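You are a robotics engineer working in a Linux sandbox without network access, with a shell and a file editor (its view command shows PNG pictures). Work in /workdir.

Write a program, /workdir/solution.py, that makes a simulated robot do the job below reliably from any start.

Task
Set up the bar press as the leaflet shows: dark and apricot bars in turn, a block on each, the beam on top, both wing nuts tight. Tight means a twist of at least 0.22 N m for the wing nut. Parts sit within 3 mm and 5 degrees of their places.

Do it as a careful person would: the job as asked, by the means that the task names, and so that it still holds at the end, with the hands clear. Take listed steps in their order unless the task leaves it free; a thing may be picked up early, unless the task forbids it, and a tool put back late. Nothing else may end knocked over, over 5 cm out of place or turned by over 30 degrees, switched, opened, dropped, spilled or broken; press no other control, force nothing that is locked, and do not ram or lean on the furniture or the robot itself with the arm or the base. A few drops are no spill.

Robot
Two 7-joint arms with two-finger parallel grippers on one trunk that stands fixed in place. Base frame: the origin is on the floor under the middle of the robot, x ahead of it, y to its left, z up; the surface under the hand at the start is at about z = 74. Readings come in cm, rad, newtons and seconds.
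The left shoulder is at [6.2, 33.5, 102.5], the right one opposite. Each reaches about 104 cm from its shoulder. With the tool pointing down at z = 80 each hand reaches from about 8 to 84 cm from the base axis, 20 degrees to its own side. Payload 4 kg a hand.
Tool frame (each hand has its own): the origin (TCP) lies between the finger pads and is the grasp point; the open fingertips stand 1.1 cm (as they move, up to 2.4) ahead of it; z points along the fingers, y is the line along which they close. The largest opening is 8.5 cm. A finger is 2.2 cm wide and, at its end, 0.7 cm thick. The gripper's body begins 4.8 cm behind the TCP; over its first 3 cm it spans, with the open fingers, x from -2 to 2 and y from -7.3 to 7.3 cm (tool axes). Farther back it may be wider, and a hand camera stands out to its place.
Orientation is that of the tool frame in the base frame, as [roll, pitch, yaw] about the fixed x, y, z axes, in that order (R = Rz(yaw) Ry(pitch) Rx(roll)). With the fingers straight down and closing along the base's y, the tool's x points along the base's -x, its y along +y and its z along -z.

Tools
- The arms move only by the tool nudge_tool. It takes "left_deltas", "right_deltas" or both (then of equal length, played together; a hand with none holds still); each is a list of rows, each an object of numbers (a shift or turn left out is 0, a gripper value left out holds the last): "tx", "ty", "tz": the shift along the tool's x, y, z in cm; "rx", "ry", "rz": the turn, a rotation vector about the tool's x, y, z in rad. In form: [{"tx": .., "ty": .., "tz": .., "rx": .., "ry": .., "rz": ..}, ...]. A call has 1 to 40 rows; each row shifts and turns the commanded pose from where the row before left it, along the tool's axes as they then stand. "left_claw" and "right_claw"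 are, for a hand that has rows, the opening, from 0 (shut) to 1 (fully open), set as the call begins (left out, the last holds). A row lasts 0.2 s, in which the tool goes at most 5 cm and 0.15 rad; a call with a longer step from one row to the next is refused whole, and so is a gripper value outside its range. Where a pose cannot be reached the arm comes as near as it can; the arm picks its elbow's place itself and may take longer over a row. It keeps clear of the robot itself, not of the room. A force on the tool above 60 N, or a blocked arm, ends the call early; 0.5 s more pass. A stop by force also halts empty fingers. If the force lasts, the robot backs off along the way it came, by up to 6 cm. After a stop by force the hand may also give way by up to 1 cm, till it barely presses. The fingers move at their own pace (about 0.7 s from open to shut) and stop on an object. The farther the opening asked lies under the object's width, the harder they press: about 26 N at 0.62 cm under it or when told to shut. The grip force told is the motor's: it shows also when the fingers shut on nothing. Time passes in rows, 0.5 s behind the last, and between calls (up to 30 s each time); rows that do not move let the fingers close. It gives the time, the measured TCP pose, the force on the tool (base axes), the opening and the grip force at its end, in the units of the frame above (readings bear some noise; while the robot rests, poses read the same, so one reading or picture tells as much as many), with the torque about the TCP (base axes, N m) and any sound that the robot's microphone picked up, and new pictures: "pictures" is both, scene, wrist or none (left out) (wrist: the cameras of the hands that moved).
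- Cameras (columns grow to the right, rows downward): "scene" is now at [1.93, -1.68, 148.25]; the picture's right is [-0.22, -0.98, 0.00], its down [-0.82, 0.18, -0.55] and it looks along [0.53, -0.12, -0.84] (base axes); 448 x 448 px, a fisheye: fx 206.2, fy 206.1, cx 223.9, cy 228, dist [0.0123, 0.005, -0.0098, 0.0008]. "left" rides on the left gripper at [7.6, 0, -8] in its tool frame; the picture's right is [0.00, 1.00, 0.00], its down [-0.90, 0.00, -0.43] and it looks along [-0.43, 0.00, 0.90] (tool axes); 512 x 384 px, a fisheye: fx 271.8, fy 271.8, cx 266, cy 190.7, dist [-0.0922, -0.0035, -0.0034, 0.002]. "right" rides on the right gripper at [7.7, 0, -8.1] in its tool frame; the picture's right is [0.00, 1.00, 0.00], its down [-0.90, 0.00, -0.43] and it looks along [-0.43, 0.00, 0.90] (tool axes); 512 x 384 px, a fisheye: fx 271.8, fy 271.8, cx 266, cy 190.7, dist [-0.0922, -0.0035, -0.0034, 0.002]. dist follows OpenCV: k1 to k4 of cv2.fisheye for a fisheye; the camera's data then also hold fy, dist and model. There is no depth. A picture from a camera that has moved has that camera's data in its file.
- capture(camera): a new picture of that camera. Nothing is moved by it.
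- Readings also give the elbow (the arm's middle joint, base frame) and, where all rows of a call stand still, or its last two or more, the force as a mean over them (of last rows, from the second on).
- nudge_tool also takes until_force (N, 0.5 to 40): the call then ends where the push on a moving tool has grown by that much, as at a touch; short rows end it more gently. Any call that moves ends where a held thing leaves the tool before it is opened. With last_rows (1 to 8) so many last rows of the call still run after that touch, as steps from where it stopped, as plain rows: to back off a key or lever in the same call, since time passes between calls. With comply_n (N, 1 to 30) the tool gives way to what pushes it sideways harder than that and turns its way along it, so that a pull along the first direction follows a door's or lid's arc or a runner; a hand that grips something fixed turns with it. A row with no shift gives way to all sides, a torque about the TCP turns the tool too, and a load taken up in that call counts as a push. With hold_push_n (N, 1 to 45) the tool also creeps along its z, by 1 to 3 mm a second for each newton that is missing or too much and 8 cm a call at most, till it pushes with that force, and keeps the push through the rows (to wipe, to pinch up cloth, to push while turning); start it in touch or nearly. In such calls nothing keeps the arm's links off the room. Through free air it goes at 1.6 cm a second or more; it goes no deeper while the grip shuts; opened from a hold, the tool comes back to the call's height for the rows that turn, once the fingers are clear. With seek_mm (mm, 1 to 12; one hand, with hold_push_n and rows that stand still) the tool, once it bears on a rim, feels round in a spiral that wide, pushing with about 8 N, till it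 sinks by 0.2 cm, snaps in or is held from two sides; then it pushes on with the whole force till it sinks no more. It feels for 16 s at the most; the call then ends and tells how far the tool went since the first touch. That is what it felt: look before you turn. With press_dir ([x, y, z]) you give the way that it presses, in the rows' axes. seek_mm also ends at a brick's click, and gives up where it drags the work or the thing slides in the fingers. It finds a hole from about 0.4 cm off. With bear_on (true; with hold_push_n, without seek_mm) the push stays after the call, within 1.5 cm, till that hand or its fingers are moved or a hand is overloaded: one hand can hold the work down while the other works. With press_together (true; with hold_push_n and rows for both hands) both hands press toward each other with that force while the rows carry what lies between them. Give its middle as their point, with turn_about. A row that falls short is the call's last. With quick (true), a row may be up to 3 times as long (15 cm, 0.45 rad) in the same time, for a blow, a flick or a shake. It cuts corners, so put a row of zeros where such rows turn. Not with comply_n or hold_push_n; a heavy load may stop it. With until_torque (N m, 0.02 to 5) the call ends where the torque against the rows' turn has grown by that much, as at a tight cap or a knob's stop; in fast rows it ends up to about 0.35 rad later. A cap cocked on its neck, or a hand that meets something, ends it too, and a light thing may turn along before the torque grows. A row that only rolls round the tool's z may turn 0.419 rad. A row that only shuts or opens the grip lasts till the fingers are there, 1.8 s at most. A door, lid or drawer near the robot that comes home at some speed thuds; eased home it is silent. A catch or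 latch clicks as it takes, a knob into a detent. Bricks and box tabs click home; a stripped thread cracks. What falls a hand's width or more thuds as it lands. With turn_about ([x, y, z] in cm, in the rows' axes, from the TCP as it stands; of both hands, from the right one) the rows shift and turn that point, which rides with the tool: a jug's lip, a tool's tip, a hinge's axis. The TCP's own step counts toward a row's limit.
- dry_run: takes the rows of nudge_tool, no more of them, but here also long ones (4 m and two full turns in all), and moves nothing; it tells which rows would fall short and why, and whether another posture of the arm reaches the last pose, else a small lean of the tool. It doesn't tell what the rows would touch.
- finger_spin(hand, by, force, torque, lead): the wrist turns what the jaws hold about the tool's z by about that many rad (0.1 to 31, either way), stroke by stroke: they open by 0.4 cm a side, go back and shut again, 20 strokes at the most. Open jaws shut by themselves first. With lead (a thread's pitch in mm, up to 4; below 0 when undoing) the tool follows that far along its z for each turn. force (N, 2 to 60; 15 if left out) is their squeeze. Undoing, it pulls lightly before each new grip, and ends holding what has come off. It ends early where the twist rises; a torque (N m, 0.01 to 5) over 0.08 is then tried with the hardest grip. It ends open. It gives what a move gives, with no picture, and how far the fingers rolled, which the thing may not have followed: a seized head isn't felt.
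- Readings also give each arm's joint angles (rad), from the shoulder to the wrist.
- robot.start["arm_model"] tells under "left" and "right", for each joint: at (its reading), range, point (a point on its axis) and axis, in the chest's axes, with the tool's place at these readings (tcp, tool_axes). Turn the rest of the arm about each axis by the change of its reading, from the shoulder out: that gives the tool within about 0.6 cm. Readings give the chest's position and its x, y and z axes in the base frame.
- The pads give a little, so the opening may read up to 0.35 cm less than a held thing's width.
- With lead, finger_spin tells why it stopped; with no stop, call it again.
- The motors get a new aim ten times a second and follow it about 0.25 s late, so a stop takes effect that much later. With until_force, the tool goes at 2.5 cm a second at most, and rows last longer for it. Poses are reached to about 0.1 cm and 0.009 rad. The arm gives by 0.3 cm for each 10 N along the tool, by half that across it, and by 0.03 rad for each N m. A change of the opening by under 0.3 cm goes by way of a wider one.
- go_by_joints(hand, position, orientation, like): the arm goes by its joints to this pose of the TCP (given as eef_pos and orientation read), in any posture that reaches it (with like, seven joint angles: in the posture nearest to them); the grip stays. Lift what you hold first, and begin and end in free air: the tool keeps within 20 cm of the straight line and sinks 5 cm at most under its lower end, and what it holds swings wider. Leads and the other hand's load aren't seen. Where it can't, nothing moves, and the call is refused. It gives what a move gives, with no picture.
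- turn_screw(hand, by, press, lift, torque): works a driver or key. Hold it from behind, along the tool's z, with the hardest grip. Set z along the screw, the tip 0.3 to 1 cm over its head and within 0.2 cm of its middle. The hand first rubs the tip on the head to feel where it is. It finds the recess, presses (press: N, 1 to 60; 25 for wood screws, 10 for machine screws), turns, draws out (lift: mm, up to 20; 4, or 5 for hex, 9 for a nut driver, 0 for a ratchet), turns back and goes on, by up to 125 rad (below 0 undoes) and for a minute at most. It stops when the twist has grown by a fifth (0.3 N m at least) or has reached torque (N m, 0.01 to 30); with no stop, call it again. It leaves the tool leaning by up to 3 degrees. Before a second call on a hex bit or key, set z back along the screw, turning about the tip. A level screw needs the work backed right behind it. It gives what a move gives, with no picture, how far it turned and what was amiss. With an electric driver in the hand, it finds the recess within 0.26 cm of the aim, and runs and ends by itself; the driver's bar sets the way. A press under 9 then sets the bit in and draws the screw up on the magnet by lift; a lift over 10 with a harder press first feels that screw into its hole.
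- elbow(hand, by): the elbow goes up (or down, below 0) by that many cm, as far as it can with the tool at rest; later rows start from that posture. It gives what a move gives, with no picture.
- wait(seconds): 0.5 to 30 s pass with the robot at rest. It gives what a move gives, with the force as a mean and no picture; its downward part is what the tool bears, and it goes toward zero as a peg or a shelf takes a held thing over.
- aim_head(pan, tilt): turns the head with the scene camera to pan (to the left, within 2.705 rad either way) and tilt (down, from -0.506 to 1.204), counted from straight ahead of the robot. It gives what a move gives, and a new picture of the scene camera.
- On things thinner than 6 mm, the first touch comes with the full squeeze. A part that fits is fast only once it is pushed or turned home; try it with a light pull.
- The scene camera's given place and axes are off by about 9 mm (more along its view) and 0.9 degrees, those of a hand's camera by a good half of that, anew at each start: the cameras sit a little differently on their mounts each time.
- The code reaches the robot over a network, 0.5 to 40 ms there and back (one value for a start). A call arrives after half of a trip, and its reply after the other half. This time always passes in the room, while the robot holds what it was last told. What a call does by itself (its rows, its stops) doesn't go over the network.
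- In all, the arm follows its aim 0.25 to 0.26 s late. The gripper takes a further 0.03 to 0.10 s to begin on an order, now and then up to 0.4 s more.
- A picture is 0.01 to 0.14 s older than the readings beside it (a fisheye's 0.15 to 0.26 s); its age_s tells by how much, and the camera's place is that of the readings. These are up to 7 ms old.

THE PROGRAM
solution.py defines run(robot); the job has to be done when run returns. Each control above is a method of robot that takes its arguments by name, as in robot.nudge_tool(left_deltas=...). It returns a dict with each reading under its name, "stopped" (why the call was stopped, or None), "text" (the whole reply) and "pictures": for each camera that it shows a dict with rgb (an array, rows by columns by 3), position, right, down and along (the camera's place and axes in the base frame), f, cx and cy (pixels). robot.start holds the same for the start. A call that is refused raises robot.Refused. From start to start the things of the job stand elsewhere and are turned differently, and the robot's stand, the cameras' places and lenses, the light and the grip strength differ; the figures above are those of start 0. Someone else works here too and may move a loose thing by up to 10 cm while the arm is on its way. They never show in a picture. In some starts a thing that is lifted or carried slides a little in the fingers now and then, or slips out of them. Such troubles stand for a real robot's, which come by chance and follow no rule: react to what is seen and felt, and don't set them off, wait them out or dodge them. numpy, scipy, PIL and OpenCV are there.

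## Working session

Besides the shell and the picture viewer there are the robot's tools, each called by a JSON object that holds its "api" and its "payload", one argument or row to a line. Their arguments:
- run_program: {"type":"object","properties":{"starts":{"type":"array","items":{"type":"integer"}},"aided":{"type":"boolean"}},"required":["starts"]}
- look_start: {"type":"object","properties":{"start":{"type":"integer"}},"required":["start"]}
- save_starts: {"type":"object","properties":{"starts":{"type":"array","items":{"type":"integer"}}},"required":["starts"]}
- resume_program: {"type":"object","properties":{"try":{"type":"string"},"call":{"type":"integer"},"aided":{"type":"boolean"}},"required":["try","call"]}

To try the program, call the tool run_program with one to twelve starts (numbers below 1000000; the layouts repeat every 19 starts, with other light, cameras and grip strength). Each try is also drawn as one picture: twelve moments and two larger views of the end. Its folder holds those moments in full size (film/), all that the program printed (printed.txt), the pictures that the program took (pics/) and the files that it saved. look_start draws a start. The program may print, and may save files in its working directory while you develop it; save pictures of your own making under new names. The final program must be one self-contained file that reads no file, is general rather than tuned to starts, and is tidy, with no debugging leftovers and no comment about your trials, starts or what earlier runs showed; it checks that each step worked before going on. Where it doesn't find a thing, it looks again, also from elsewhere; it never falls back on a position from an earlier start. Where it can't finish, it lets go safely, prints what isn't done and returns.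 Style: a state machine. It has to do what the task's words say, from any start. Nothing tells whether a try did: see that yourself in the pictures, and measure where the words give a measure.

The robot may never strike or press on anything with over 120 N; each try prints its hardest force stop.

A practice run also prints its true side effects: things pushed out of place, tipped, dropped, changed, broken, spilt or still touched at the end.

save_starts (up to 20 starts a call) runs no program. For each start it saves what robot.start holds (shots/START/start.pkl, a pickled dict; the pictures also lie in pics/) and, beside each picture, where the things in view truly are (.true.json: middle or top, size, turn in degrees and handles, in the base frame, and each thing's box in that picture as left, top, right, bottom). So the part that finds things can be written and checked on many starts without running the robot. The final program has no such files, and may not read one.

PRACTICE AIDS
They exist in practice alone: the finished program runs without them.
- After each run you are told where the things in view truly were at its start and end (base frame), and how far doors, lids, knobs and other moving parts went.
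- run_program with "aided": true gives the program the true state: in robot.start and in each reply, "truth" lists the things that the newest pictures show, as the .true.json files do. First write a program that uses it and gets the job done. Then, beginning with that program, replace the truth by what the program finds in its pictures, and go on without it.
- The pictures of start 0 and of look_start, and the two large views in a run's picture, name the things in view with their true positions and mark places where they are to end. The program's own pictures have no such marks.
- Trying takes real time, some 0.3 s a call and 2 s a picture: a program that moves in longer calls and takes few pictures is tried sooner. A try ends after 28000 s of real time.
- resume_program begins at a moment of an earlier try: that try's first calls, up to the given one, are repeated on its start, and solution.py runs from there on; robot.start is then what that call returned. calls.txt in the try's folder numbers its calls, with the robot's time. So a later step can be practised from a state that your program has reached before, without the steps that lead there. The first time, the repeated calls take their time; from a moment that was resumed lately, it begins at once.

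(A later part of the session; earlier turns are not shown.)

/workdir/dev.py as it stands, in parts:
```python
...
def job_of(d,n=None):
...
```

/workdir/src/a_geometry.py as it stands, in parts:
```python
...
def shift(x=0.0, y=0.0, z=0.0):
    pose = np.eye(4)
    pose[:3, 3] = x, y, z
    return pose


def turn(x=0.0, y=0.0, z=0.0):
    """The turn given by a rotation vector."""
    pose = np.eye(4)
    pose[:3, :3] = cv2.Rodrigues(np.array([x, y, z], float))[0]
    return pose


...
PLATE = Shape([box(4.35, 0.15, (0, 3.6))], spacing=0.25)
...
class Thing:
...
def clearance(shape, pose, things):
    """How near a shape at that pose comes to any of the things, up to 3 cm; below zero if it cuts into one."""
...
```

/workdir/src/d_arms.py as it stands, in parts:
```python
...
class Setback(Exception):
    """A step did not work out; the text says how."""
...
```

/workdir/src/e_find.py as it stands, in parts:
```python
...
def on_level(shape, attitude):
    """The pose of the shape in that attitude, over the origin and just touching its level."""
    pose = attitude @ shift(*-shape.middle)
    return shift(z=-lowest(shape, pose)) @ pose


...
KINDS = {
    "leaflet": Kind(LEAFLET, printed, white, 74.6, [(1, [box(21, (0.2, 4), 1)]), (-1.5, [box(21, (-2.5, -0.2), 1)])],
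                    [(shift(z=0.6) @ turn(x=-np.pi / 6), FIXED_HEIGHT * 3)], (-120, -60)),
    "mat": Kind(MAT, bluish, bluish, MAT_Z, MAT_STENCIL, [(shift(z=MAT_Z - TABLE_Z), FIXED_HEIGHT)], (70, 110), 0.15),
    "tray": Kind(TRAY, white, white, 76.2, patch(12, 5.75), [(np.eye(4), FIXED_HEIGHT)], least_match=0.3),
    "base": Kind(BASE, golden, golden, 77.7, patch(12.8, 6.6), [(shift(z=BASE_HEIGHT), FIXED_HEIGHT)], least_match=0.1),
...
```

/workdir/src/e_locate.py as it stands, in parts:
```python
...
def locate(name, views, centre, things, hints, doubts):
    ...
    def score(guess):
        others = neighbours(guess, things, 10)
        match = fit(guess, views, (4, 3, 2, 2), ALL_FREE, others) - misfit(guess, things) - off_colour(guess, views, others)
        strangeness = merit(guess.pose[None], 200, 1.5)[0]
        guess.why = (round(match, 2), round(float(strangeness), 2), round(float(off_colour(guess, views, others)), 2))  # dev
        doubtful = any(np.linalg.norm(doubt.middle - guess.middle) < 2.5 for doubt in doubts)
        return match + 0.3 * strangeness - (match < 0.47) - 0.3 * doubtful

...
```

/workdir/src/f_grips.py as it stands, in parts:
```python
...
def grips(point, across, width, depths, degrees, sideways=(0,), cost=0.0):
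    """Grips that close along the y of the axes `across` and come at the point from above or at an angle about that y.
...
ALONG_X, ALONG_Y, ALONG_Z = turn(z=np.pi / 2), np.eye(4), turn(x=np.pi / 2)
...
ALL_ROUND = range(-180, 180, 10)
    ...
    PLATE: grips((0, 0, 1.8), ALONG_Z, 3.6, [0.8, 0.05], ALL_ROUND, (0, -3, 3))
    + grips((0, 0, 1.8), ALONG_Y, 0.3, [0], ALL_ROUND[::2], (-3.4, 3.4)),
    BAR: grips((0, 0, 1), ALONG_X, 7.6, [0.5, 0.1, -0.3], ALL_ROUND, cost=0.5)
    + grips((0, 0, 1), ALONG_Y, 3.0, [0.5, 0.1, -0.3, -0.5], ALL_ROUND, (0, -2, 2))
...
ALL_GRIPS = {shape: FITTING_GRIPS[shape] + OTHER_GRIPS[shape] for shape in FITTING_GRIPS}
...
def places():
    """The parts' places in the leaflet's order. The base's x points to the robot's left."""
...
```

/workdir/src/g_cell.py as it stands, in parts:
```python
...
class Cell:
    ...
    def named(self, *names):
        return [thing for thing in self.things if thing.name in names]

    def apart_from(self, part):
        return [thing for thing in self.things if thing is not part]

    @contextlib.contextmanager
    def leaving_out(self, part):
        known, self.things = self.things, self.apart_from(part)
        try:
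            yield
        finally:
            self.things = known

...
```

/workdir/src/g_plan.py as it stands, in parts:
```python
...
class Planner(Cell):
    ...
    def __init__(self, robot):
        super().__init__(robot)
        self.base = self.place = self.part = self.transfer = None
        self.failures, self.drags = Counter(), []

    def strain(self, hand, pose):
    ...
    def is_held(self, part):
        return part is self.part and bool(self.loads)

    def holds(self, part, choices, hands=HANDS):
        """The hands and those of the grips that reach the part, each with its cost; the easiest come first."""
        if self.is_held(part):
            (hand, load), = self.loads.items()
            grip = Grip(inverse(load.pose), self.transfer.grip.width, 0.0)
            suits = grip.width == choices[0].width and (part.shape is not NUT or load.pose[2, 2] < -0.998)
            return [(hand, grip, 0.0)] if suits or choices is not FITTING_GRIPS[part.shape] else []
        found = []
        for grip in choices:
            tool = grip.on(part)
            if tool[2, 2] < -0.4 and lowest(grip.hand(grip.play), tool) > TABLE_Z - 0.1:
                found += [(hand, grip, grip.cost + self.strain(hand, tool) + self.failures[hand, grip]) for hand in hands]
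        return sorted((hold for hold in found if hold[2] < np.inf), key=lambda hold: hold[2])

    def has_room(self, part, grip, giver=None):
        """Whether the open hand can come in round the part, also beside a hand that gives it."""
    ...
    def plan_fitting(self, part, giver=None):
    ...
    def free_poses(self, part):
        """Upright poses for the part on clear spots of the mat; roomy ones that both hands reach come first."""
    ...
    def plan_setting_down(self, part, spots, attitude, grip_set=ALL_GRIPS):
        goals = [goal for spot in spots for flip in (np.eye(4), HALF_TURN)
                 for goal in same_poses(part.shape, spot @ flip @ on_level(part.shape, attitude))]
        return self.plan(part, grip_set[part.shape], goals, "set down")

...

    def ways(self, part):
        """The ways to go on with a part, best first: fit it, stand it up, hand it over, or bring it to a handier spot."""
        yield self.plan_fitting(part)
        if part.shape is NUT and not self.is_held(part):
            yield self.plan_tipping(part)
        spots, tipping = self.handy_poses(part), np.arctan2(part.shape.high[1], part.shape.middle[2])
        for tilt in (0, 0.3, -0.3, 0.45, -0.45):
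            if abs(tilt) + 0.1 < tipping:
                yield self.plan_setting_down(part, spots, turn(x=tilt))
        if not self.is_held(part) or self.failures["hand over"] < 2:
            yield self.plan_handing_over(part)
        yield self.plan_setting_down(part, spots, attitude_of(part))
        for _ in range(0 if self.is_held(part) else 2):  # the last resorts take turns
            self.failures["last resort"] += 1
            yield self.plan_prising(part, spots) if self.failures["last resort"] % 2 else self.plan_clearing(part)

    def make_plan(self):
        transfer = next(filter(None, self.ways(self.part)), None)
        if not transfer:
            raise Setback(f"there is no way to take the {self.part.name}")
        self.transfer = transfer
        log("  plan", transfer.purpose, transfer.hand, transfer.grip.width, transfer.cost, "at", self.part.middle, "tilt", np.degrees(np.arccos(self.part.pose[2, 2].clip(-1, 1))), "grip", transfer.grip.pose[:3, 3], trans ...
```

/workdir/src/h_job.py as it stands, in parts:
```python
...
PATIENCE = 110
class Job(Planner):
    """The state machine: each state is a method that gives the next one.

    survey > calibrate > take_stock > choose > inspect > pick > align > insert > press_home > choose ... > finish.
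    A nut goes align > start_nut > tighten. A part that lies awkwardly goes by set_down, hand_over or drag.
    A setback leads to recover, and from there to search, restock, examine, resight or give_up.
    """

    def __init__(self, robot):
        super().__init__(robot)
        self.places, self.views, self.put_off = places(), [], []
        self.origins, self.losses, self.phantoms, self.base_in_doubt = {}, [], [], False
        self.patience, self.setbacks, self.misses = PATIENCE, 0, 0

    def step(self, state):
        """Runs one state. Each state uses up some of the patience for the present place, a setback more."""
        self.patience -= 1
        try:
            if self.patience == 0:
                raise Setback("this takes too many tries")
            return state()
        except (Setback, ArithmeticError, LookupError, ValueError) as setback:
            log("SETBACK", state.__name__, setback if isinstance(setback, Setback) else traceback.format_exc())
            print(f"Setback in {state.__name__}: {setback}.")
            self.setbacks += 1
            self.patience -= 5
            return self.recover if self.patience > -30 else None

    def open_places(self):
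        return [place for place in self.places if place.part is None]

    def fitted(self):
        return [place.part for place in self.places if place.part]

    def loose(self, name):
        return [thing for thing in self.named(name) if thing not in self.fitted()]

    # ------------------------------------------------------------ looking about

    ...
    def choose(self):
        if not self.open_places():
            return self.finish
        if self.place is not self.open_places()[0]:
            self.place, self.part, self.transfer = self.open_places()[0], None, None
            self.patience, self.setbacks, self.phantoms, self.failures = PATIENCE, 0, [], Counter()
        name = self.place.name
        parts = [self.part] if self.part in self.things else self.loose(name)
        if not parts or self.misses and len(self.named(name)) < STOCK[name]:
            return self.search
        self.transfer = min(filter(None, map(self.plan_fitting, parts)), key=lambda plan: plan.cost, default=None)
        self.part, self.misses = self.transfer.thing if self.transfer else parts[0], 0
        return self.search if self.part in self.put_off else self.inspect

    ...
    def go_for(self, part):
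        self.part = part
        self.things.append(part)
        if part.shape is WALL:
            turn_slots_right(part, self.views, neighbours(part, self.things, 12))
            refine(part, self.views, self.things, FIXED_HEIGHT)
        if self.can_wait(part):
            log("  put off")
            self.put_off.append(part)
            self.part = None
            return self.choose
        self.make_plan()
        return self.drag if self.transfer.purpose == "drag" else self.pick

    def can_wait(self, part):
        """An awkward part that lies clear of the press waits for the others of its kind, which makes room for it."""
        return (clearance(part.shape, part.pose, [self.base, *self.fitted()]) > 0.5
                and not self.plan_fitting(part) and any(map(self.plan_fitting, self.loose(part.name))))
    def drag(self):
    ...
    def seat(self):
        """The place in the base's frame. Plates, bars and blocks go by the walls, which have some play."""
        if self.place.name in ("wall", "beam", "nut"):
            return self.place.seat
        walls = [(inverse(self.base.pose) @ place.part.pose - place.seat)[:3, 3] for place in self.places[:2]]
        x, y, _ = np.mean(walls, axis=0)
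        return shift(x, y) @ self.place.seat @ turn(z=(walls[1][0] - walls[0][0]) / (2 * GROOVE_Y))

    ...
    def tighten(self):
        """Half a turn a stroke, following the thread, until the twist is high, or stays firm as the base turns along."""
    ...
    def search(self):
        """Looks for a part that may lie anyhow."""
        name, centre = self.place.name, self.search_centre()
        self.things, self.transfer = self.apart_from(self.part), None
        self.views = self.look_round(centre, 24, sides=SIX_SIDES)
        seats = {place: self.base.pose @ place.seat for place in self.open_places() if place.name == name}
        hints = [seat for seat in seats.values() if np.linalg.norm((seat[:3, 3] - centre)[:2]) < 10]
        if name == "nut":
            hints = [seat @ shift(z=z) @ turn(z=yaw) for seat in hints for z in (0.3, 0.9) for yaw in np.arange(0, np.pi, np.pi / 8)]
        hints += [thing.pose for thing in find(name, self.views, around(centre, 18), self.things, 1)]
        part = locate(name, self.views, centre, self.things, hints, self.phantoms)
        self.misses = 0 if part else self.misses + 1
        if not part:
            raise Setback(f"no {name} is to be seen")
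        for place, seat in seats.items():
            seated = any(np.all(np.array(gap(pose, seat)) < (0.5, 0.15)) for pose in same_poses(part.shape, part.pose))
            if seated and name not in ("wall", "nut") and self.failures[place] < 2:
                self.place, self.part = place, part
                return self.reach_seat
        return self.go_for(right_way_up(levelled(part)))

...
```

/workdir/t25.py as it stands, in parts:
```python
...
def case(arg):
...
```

View /workdir/v/a.png

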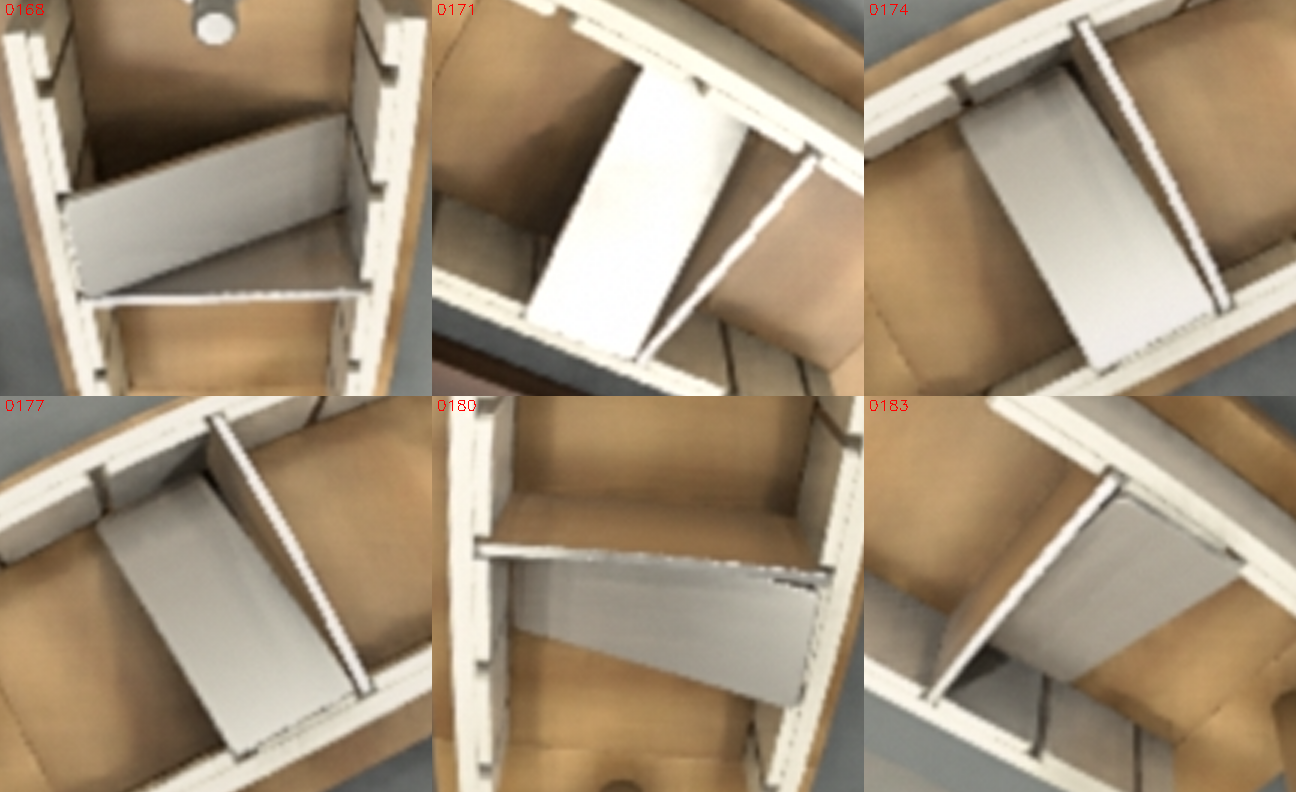

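```bash
cd /workdir; cp -r src /tmp/src_bak9; python - <<'E'
def edit(p,*pairs):
    s=open(p).read()
    for a,b in pairs:
        assert s.count(a)==1,(p,a,s.count(a))
        s=s.replace(a,b)
    open(p,'w').write(s)
edit('src/g_cell.py',('''    def apart_from(self, part):
        return [thing for thing in self.things if thing is not part]
''','''    def apart_from(self, *parts):
        return [thing for thing in self.things if thing not in parts]
'''),('''    def leaving_out(self, part):
        known, self.things = self.things, self.apart_from(part)''','''    def leaving_out(self, *parts):
        known, self.things = self.things, self.apart_from(*parts)'''))
edit('src/g_plan.py',('''        self.failures, self.drags = Counter(), []
''','''        self.places, self.failures, self.drags = places(), Counter(), []

    def open_places(self):
        return [place for place in self.places if place.part is None]

    def fitted(self):
        return [place.part for place in self.places if place.part]

    def loose(self, name):
        return [thing for thing in self.named(name) if thing not in self.fitted()]
'''),('''    def ways(self, part):
        """The ways to go on with a part, best first: fit it, stand it up, hand it over, or bring it to a handier spot."""
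        yield self.plan_fitting(part)
''','''    def plan_unblocking(self, part):
        """Takes a fitted plate out again, if that makes room for the fingers round a part that has fallen into the mould."""
        plates = [plate for plate in self.fitted() if plate.shape is PLATE
                  and -0.15 < min(clearance(PLATE, shift(z=lift) @ plate.pose, [part]) for lift in (0, 2, 4)) < 2]
        holds = self.holds(part, ALL_GRIPS[part.shape])
        for blockers in (some for count in (1, 2) for some in itertools.combinations(plates, count)):
            with self.leaving_out(*blockers):
                helps = any(self.has_room(part, grip) for _, grip, _ in holds)
            for plate in blockers if helps else ():
                transfer = self.plan_setting_down(plate, self.free_poses(plate), np.eye(4))
                if transfer:
                    return transfer
        return None

    def ways(self, part):
        """The ways to go on with a part, best first: fit it, stand it up, hand it over, or bring it to a handier spot."""
        if self.open_places()[0].name == part.name:
            yield self.plan_fitting(part)
'''),('''        for _ in range(0 if self.is_held(part) else 2):  # the last resorts take turns
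''','''        if self.is_held(part):
            return
        yield self.plan_unblocking(part)
        for _ in range(2):  # the last resorts take turns
'''))
edit('src/f_grips.py',('''    + grips((0, 0, 1.8), ALONG_Y, 0.3, [0], ALL_ROUND[::2], (-3.4, 3.4)),''','''    + grips((0, 0, 1.8), ALONG_Y, 0.3, [0], ALL_ROUND[::2], (-3.4, 3.4))
    + grips((0, 0, 3.6), ALONG_Y, 0.3, [0.45], [0], (0, -2.3, 2.3), cost=2.5),'''))
edit('src/h_job.py',('''        self.places, self.views, self.put_off = places(), [], []
''','''        self.views, self.put_off, self.trapped = [], [], None
'''),('''        self.patience, self.setbacks, self.misses = PATIENCE, 0, 0
''','''        self.efforts, self.setbacks, self.misses = Counter(), 0, 0

    @property
    def patience(self):
        return PATIENCE - self.efforts[self.place]
'''),('''        self.patience -= 1
''','''        self.efforts[self.place] += 1
'''),('''            self.patience -= 5
''','''            self.efforts[self.place] += 5
'''),('''    def open_places(self):
        return [place for place in self.places if place.part is None]

    def fitted(self):
        return [place.part for place in self.places if place.part]

    def loose(self, name):
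        return [thing for thing in self.named(name) if thing not in self.fitted()]

''',''),('''            return self.finish
        if self.place is not self.open_places()[0]:''','''            return self.finish
        if self.trapped:
            (self.place, self.part), self.trapped = self.trapped, None
            return self.search
        if self.place is not self.open_places()[0]:'''),
('''            self.patience, self.setbacks, self.phantoms, self.failures = PATIENCE, 0, [], Counter()''','''            self.setbacks, self.phantoms, self.failures = 0, [], Counter()'''),
('''        self.make_plan()
        return self.drag if''','''        self.make_plan()
        for place in self.places:
            if place.part is self.transfer.thing:
                self.trapped = self.place, part
                self.place, self.part, place.part = place, place.part, None
        return self.drag if'''),
('''    A nut goes align > start_nut > tighten. A part that lies awkwardly goes by set_down, hand_over or drag.
''','''    A nut goes align > start_nut > tighten. A part that lies awkwardly goes by set_down, hand_over or drag;
    for one that is trapped in the mould, a plate is taken out and set down first.
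'''))
E
cat t24.py; cat t25.py; grep -n "patience" src/*.py devrun.py
```

```text
# replay the search at given calls and plan on from there:  035_41:165
exec(open('/workdir/t21.py').read().split("if __name__")[0])
import os
for arg in sys.argv[1:]:
    d,n=arg.split(':'); d='runs/'+d.replace('_','_start'); V=run_views(d)
    a,b,line=next(s for s in searches(d) if s[0]>=int(n))
    job=job_of(d,a); views=[V[k] for k in V if a<k<=b]; job.look_round=lambda *a,**k:views
    cache=f'/tmp/loc_{d[5:]}_{a}.pkl'; real=globals().setdefault('locate0',locate)
    def locate(name,*r):
        if not os.path.exists(cache): pickle.dump(real(name,*r).pose,open(cache,'wb'))
        return Thing(name,KINDS[name].shape,pickle.load(open(cache,'rb')))
    print('==',arg,a); t=time.time()
    try:
        s=job.search(); print('   ->',s.__name__, job.transfer and job.transfer.path and (job.transfer.goal-job.part.pose)[:3,3], round(time.time()-t),'s')
        if s.__name__=='choose': s=job.choose(); print('   ->',s.__name__,job.part.middle)
    except Setback as e: print(e)
exec(open('dev.py').read())
import sys,os,re
exec(open('/workdir/t21.py').read().split("import sys,re")[1].split("if __name__")[0])
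def case(arg):
    d,n=arg.split(':'); d='runs/'+d.replace('_','_start')
    a,b,line=next(s for s in searches(d) if s[0]>=int(n)); job=job_of(d,a); job.things=job.apart_from(job.part); name=job.place.name
    cache=f'/tmp/loc_{d[5:]}_{a}.pkl'
    if not os.path.exists(cache):
        V=run_views(d); views=[V[k] for k in V if a<k<=b]; c=np.array(eval(line[line.index('[(',20):])[0][-1])
        pickle.dump(locate(name,views,c,job.things,[],[]).pose,open(cache,'wb'))
    job.part=right_way_up(levelled(Thing(name,KINDS[name].shape,pickle.load(open(cache,'rb'))))); job.things.append(job.part); job.transfer=None; job.loads={}
    return job
if __name__=='__main__':
  for arg in sys.argv[1:]:
    job=case(arg); p=job.part; print('==',arg,p.middle,p.pose[2,:3])
    H=job.holds(p,ALL_GRIPS[p.shape]); print('holds',len(H),'with room',[(h[0],g.width,g.pose[:3,3].round(1).tolist(),round(c,1)) for h,g,c in H if job.has_room(p,g)][:4])
    with job.leaving_out(p): S=sorted(job.clearing_steps(p),key=lambda o:o[0])
    print('steps',[(round(c,1),s[:2].round(1).tolist()) for c,s in S[:8]])
    t=time.time()
    try: job.make_plan(); print('   ',job.transfer.path and (job.transfer.goal-p.pose)[:3,3],round(time.time()-t),'s')
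    except Setback as e: print(e)
src/h_job.py:26:    def patience(self):
src/h_job.py:30:        """Runs one state. Each state uses up some of the patience for the present place, a setback more."""
src/h_job.py:33:            if self.patience == 0:
src/h_job.py:41:            return self.recover if self.patience > -30 else None
src/h_job.py:254:        return self.choose if self.patience > 0 else self.finish
src/h_job.py:526:        if self.patience <= 0:
src/h_job.py:606:        if transfer and self.patience > -12:
```

```bash
cd /workdir; cat > ed.py <<'E'
def edit(p,*pairs):
    s=open(p).read()
    for a,b in pairs:
        assert s.count(a)==1,(p,a,s.count(a))
        s=s.replace(a,b)
    open(p,'w').write(s)
E
python - <<'E'
from ed import edit
edit('src/e_locate.py',('''        doubtful = any(np.linalg.norm(doubt.middle - guess.middle) < 2.5 for doubt in doubts)
        return match + 0.3 * strangeness - (match < 0.47) - 0.3 * doubtful''','''        vain_tries = sum(np.linalg.norm(doubt.middle - guess.middle) < 2.5 for doubt in doubts)
        return match + 0.3 * strangeness - (match < 0.47) - 0.1 * min(vain_tries, 3)'''))
edit('src/h_job.py',('''        if not part:
            raise Setback(f"no {name} is to be seen")''','''        if self.misses == 4:
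            self.phantoms = []
        if not part:
            raise Setback(f"no {name} is to be seen")'''))
E
cat > t30.py <<'E'
import sys; args=sys.argv[1:]; sys.argv=sys.argv[:1]
exec(open('t25.py').read())
def follow(job,p):
    for k in range(3):
        t=time.time(); job.things=job.apart_from(p); s=job.go_for(p); tr=job.transfer
        print('   ->',s.__name__,tr.thing.name,tr.thing.middle,'to',tr.goal[:3,3],round(time.time()-t),'s',flush=True)
        if not job.trapped: break
        job.part.pose=tr.goal; job.choose()
for arg in args:
    print('==',arg)
    try:
        if ':' in arg: job=case(arg); follow(job,job.part)
        else:
            job=job_of('runs/040_start63'); B=job.base.pose; k,cell,roll,pitch=map(float,arg.split(','));k=int(k)
            for i,pl in enumerate(job.places):
                if i>=7:
                    if pl.part: job.things.remove(pl.part)
                    pl.part=Thing(pl.name,KINDS[pl.name].shape,B@pl.seat) if i<k else None
                    if pl.part: job.things.append(pl.part)
            job.place=job.places[k]; sh=KINDS[job.place.name].shape; job.loads={}
            follow(job,Thing(job.place.name,sh,B@job.places[int(cell)].seat@on_level(sh,turn(y=np.radians(pitch))@turn(x=np.radians(roll)))))
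    except Setback as e: print(e)
E
(timeout 560 python t30.py 040_60:165 040_60:540 036_52:336 036_52:690 036_53:449 036_53:475 > /tmp/a.txt 2>&1 &); timeout 560 python t30.py 7,8,0,0 8,8,90,0 9,10,0,0 10,10,0,90 12,12,180,0 8,8,0,25 > /tmp/b.txt 2>&1; sleep 15; cut -c1-200 /tmp/a.txt /tmp/b.txt
```

```text
== 040_60:165
  locate plate 0 [(4, 1.53, 0.82, 2.38, 0.0, [51.5, 8.2, 79.7]), (1, 1.53, 0.82, 2.38, 0.0, [51.5, 8.2, 79.7]), (0, 1.53, 0.81, 2.38, 0.0, [51.5, 8.2, 79.7])]
  plan set down left 0.3 0.5755849402068858 at [51.54  8.16 79.73] tilt 89.70667747593707 grip [-2.3   0.    4.21] [ 0.  0. -1.]
   -> pick plate [51.77  6.01 79.55] to [35.17  9.1  75.4 ] 2 s
  plan hand over right 3.6 4.986383411323599 at [51.54  8.16 79.73] tilt 89.70667747593707 grip [0.77 1.33 1.8 ] [-0.5  -0.87  0.  ]
   -> pick plate [51.54  8.16 79.73] to [44.07  2.18 96.05] 81 s
== 7,8,0,0
  plan set down left 0.3 0.5261914041317982 at [46.06  4.36 78.75] tilt 0.06818129328607049 grip [-0.    0.    4.56] [ 0.  0. -1.]
   -> pick plate [46.05  2.57 79.55] to [41.68 17.77 75.4 ] 19 s
  plan set down left 0.3 0.5261914041314242 at [46.06  4.36 78.75] tilt 0.06818129328607049 grip [-0.    0.    4.56] [ 0.  0. -1.]
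   -> pick plate [46.12  6.1  79.55] to [44.81 38.75 75.4 ] 14 s
  plan set down right 3.0 0.21795086563813995 at [46.06  4.36 78.75] tilt 0.06818129328607049 grip [-0.    0.    3.29] [ 0.  0. -1.]
   -> pick dark bar [46.06  4.36 78.75] to [29.52 -9.15 75.4 ] 2 s
== 8,8,90,0
  plan drag left 0.0 0.0 at [46.05  4.36 79.25] tilt 89.9809684821826 grip [-0.    3.95  1.  ] [ 0. -1. -0.]
   -> drag apricot bar [46.05  4.36 79.25] to [44.54  3.36 79.25] 10 s
== 9,10,0,0
  plan set down left 0.3 0.5261914041310501 at [45.96 -2.74 78.75] tilt 0.06818129328607049 grip [-0.    0.    4.56] [ 0.  0. -1.]
   -> pick plate [46.05 -1.   79.55] to [41.68 17.77 75.4 ] 12 s
  plan set down left 0.3 1.101191404130302 at [45.96 -2.74 78.75] tilt 0.06818129328607049 grip [-2.3   0.    4.56] [ 0.  0. -1.]
   -> pick plate [45.92 -4.51 79.55] to [41.81 38.77 75.4 ] 9 s
  plan set down left 3.0 0.908449500725201 at [45.96 -2.74 78.75] tilt 0.06818129328607049 grip [-2.33  0.    2.86] [ 0.17  0.   -0.98]
   -> pick dark bar [45.96 -2.74 78.75] to [41.77 32.77 75.4 ] 2 s
== 10,10,0,90
  plan set down left 3.0 4.634597491993993 at [45.96 -2.74 81.55] tilt 90.06547128961604 grip [-3.47  0.    2.75] [ 0.64  0.   -0.77]
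   -> pick apricot bar [45.96 -2.74 81.55] to [41.79 35.77 75.4 ] 1 s
== 12,12,180,0
  plan set down left 7.8 0.7905010777820295 at [46.05  4.36 81.55] tilt 179.93181870671393 grip [0.   0.   0.03] [0. 0. 1.]
   -> pick block [46.05  4.36 81.55] to [41.81 38.77 79.  ] 6 s
== 8,8,0,25
  plan set down left 3.0 2.567138881144994 at [46.05  4.36 80.26] tilt 25.06547805136822 grip [-2.99  0.    3.72] [ 0.34  0.   -0.94]
   -> pick apricot bar [46.05  4.36 80.26] to [41.81 38.77 75.4 ] 3 s
```

```bash
cd /workdir; cat /tmp/a.txt | tail -40; ls; ps aux | grep python | head; cat scen.json; cat build.sh; ls src; wc -l src/*
```

```text
== 040_60:165
  locate plate 0 [(4, 1.53, 0.82, 2.38, 0.0, [51.5, 8.2, 79.7]), (1, 1.53, 0.82, 2.38, 0.0, [51.5, 8.2, 79.7]), (0, 1.53, 0.81, 2.38, 0.0, [51.5, 8.2, 79.7])]
  plan set down left 0.3 0.5755849402068858 at [51.54  8.16 79.73] tilt 89.70667747593707 grip [-2.3   0.    4.21] [ 0.  0. -1.]
   -> pick plate [51.77  6.01 79.55] to [35.17  9.1  75.4 ] 2 s
  plan hand over right 3.6 4.986383411323599 at [51.54  8.16 79.73] tilt 89.70667747593707 grip [0.77 1.33 1.8 ] [-0.5  -0.87  0.  ]
   -> pick plate [51.54  8.16 79.73] to [44.07  2.18 96.05] 81 s
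== 040_60:540
  locate plate 0 [(2, 1.6, 0.85, 2.51, 0.0, [51.6, 8.1, 79.5]), (3, 1.6, 0.84, 2.52, 0.0, [51.6, 8.1, 79.5]), (0, 1.55, 0.8, 2.5, 0.0, [51.5, 8.1, 79.5])]
  plan set down left 0.3 0.5755849402068858 at [51.57  8.1  79.51] tilt 89.46301910634101 grip [-2.3   0.    4.21] [ 0.  0. -1.]
   -> pick plate [51.77  6.01 79.55] to [35.17  9.1  75.4 ] 2 s
L.sh
bars.py
build.sh
dev.py
devrun.py
ed.py
ex1.py
ex2.py
ex3.py
ex4.py
ex5.py
ex6.py
ex7.py
ex8.py
ex9.py
exnut.py
lib0.py
lint.py
look.py
m1.py
m2.py
m3.py
m4.py
m5.py
m6.py
meas.py
pics
resume.txt
runs
scen.json
shots
solution.py
src
start0
t1.py
t10.py
t11.py
t12.py
t13.py
t14.py
t15.py
t16.py
t17.py
t18.py
t19.py
t2.py
t20.py
t21.py
t22.py
t23.py
t24.py
t25.py
t26.py
t27.py
t28.py
t29.py
t3.py
t30.py
t4.py
t5.py
t6.py
t7.py
t8.py
t9.py
tools.py
upto.txt
v
agent     3266  0.0  0.0   7696  3108 ?        S    13:58   0:00 timeout 560 python t30.py 040_60:165 040_60:540 036_52:336 036_52:690 036_53:449 036_53:475
agent     3297  0.0  0.0   4320  2628 ?        S    14:00   0:00 grep python
{"58": "0 1 2 3m 4h 5 6", "59": "0 1 2m 3 4 5a 6", "60": "0 1 2 3h 4 5 6m", "61": "0m 1 2l 3 4", "62": "0 1m 2 3 4m 5", "63": "0 1 2 3 4 5 6 7m 8h 9l", "64": "0 1 2 3 4 5 7 8 11m 12h", "65": "0 1 2 3 4 5 7h 8m 11l", "66": "15m 16m 17h", "67": "15h 16l 17m", "68": "15l 16h 17m", "69": "0h 1 2h 3 4"}#!/bin/bash
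# usage: build.sh dev | final   -> solution.py
cd /workdir
python - "$@" <<'Q'
import sys,glob,re
final=sys.argv[1]=='final'
parts=[open(f).read().strip('\n') for f in sorted(glob.glob('src/*.py'))+([] if final else ['devrun.py'])]
text='\n\n\n'.join(parts)+'\n'
if final:
    text='\n'.join(l for l in text.split('\n') if not re.match(r'\s*log(_state)?\(',l) and not l.endswith('# dev'))
open('solution.py','w').write(text)
Q
python -c "import ast;ast.parse(open('solution.py').read())" && wc -l solution.py
a_geometry.py
b_view.py
c_fit.py
d_arms.py
e_find.py
e_locate.py
f_grips.py
g_cell.py
g_plan.py
h_job.py
   287 src/a_geometry.py
   158 src/b_view.py
    90 src/c_fit.py
   234 src/d_arms.py
   175 src/e_find.py
   140 src/e_locate.py
   146 src/f_grips.py
   148 src/g_cell.py
   244 src/g_plan.py
   632 src/h_job.py
  2254 total
```

```bash
cd /workdir; cat devrun.py
```

```text
import pickle, os, time, traceback, json, random
np.set_printoptions(precision=2, suppress=True, linewidth=200)
RACK=Shape([box(4.9, 2.2, (-4.4, -3.4))], spacing=20)
LOG = open('log.txt', 'w')
JOB = []
def log(*a):
    print(f"[{JOB[0].arms.reading['clock']:.0f}s #{JOB[0].arms.robot.calls}]", *[round(float(x), 3) if isinstance(x, (float, np.floating)) else x for x in a], file=LOG, flush=True)
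def log_state(tag):
    self = JOB[0]; hand = self.transfer.hand
    seat, axes = self.tool_at(0), self.base.pose[:3, :3]
    step = self.arms.pose(hand) @ inverse(seat)
    held = self.held(hand).pose; want = seat @ self.loads[hand].pose
    log("  " + tag, (held[:3, 3] - want[:3, 3]) @ axes * 10, (rotation_vector(step) @ axes * 1000).round(), self.arms.force(hand) @ axes, bool(self.arms.reading["stopped"]), self.arms.opening(hand))
class Counted:
    def __init__(self, robot): self.r, self.calls, self.start, self.Refused = robot, 0, robot.start, robot.Refused
    def __getattr__(self, name):
        def call(**k):
            self.calls += 1
            reply = getattr(self.r, name)(**k)
            if name == 'capture':
                A = JOB[0].arms; h = k['camera']
                pickle.dump((reply['pictures'][h], h, A.pose(h), A.opening(h), reply.get('truth')), open(f'view{self.calls:04d}.pkl', 'wb'))
            elif reply.get('sound') or 'thud' in reply.get('text', '') or 'crack' in reply.get('text', ''):
                log('SOUND', reply.get('sound'))
            return reply
        return call
SHAPES = dict(BASE=BASE, WALL=WALL, PLATE=PLATE, BAR=BAR, BLOCK=BLOCK, BEAM=BEAM, NUT=NUT, MAT=MAT, TRAY=TRAY, LEAFLET=LEAFLET, RACK=RACK, WRACK=RACKS[WALL], PRACK=RACKS[PLATE], TABLE=TABLE.shape, SB=SHOULDER_BAR.shape)
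def dump(job):
    nm = {id(v): k for k, v in SHAPES.items()}
    idx = lambda t: next((i for i, x in enumerate(job.things) if x is t), None)
    pickle.dump(job.arms.mounts, open('mounts.pkl', 'wb'))
    pickle.dump(dict(things=[(t.name, nm[id(t.shape)], t.pose) for t in job.things], mounts=dict(job.arms.mounts), parts=[idx(p.part) for p in job.places],
                     part=job.part and (idx(job.part), job.part.name, nm[id(job.part.shape)], job.part.pose), place=job.place and job.places.index(job.place),
                     loads={h: t.pose for h, t in job.loads.items()}, transfer=job.transfer and (job.transfer.hand, job.transfer.grip.pose, job.transfer.grip.width, job.transfer.goal, job.transfer.purpose),
                     state=job.now, events=dict(job.events), area=job.area, busy=job.busy, start={k: v for k, v in job.arms.reading.items() if k != 'pictures'}, calls=job.arms.robot.calls),
                open(f'state{job.arms.robot.calls:04d}.pkl', 'wb'))
def restore(robot, path):
    d = pickle.load(open(path, 'rb'))
    c = Counted(robot); c.start = {**d['start'], **robot.start, 'pictures': pickle.load(open('/workdir/shots/0/start.pkl', 'rb'))['pictures']}; c.calls = d['calls']
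    job = DevJob(c); JOB.append(job)
    job.things = [Thing(n, SHAPES[s], p) for n, s, p in d['things']]
    job.arms.mounts.update(d['mounts']); job.area = d['area']; job.busy = d['busy']; job.base, = job.named('base'); job.events = d['events']
    job.arms.kinematics['left'].leftmost = job.named('mat')[0].middle[1] + ROOM_LEFT_OF_MAT
    for p, i in zip(job.places, d['parts']): p.part = None if i is None else job.things[i]
    if d['place'] is not None: job.place = job.places[d['place']]
    if d['part']: i, n, s, p = d['part']; job.part = Thing(n, SHAPES[s], p) if i is None else job.things[i]
    job.loads = {h: replace(job.part, pose=p) for h, p in d['loads'].items()}
    if d['transfer']: h, g, w, goal, purpose = d['transfer']; job.transfer = Transfer(job.part, h, Grip(g, w, 0), goal, 0, purpose)
    return job, getattr(job, d['state'])
START = os.getcwd().split('start')[-1]
SCEN = json.load(open('/workdir/scen.json')).get(START, '')
class DevJob(Job):
    """SCEN: 'index[event]' list of the places to do; events: l/m/a/h/f drops, s slide, b base off"""
    def __init__(self, robot):
        super().__init__(robot)
        items = [(int(''.join(c for c in i if c.isdigit())), ''.join(c for c in i if c.isalpha())) for i in SCEN.split()]
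        self.todo = [k for k, _ in items] or list(range(18)); self.events = {k: e for k, e in items if e}; self.rnd = random.Random(int(START))
    def open_places(self): return [self.places[k] for k in self.todo if self.places[k].part is None]
    def align(self):
        k = self.places.index(self.place); e = self.events.get(k, ''); self.events[k] = e[1:]; e = e[:1]
        if not e: return super().align()
        A, hand, rnd = self.arms, self.transfer.hand, self.rnd; wide = claw(hand, self.transfer.grip.width + 0.5)
        goal = self.tool_at(self.place.entry + self.place.dip + 0.7, self.place.slant); log('INJECT', e)
        if e == 's':
            self.loads[hand].pose = shift(rnd.uniform(-.4, .4), 0, rnd.uniform(-.3, .3)) @ turn(y=rnd.uniform(-.08, .08)) @ self.loads[hand].pose; return super().align()
        if e == 'b':
            self.move_base(shift(rnd.uniform(-4, 4), rnd.uniform(-4, 4)) @ self.base.pose @ turn(z=0.1)); self.make_plan(); return super().align()
        if e == 'l':
            A.move({hand: [shift(rnd.uniform(-1, 1), rnd.uniform(-1, 1), rnd.uniform(1, 3)) @ A.pose(hand)]}, speed=1.0)
            A.nudge({hand: A.steps(hand, (0, -1, 2), 0.8)}, **wide)
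        elif e == 'm':
            route = self.route(hand, shift(z=2) @ goal); self.go(hand, route[:1])
            P = A.leg(hand, A.pose(hand), route[-1], 4.5); k = int(len(P) * rnd.uniform(0.2, 0.6))
            self.go(hand, [P[k]]); A.move({hand: [P[min(k + 3, len(P) - 1)]]}, **wide)
        elif e == 'f':
            spot = rnd.choice(self.free_poses(self.part)[:30]); t = shift(*spot[:2, 3], 86) @ turn(x=0.5) @ shift(*-A.pose(hand)[:3, 3]) @ A.pose(hand)
            self.travel(hand, t); A.set_opening(hand, self.transfer.grip.width + 2)
        else:
            off = shift(rnd.uniform(-1, 1), rnd.uniform(-1, 1), 2) if e == 'h' else shift(z=0.5)
            self.travel(hand, off @ goal); A.set_opening(hand, self.transfer.grip.width + 0.5)
        A.wait(); self.feel(hand, (0, 0, 2), 8); A.set_opening(hand, 0); self.check_load(); return super().align()
def run(robot):
    if robot.start['clock'] > 1:
        job, state = restore(robot, open('/workdir/resume.txt').read().strip())
    else:
        job = DevJob(Counted(robot)); JOB.append(job); state = job.survey
    while state and job.arms.reading['clock'] < 2200:
        job.now = state.__name__
        if job.now in ('choose', 'search', 'examine', 'hand_over', 'set_down'): dump(job)
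        if job.now not in ('choose', 'inspect', 'pick', 'align', 'insert', 'press_home'): log('>', job.now)
        try:
            state = job.step(state)
        except Exception:
            log(traceback.format_exc()); print(traceback.format_exc()[-300:]); break
    log("END", len(job.fitted())); job.report()
```

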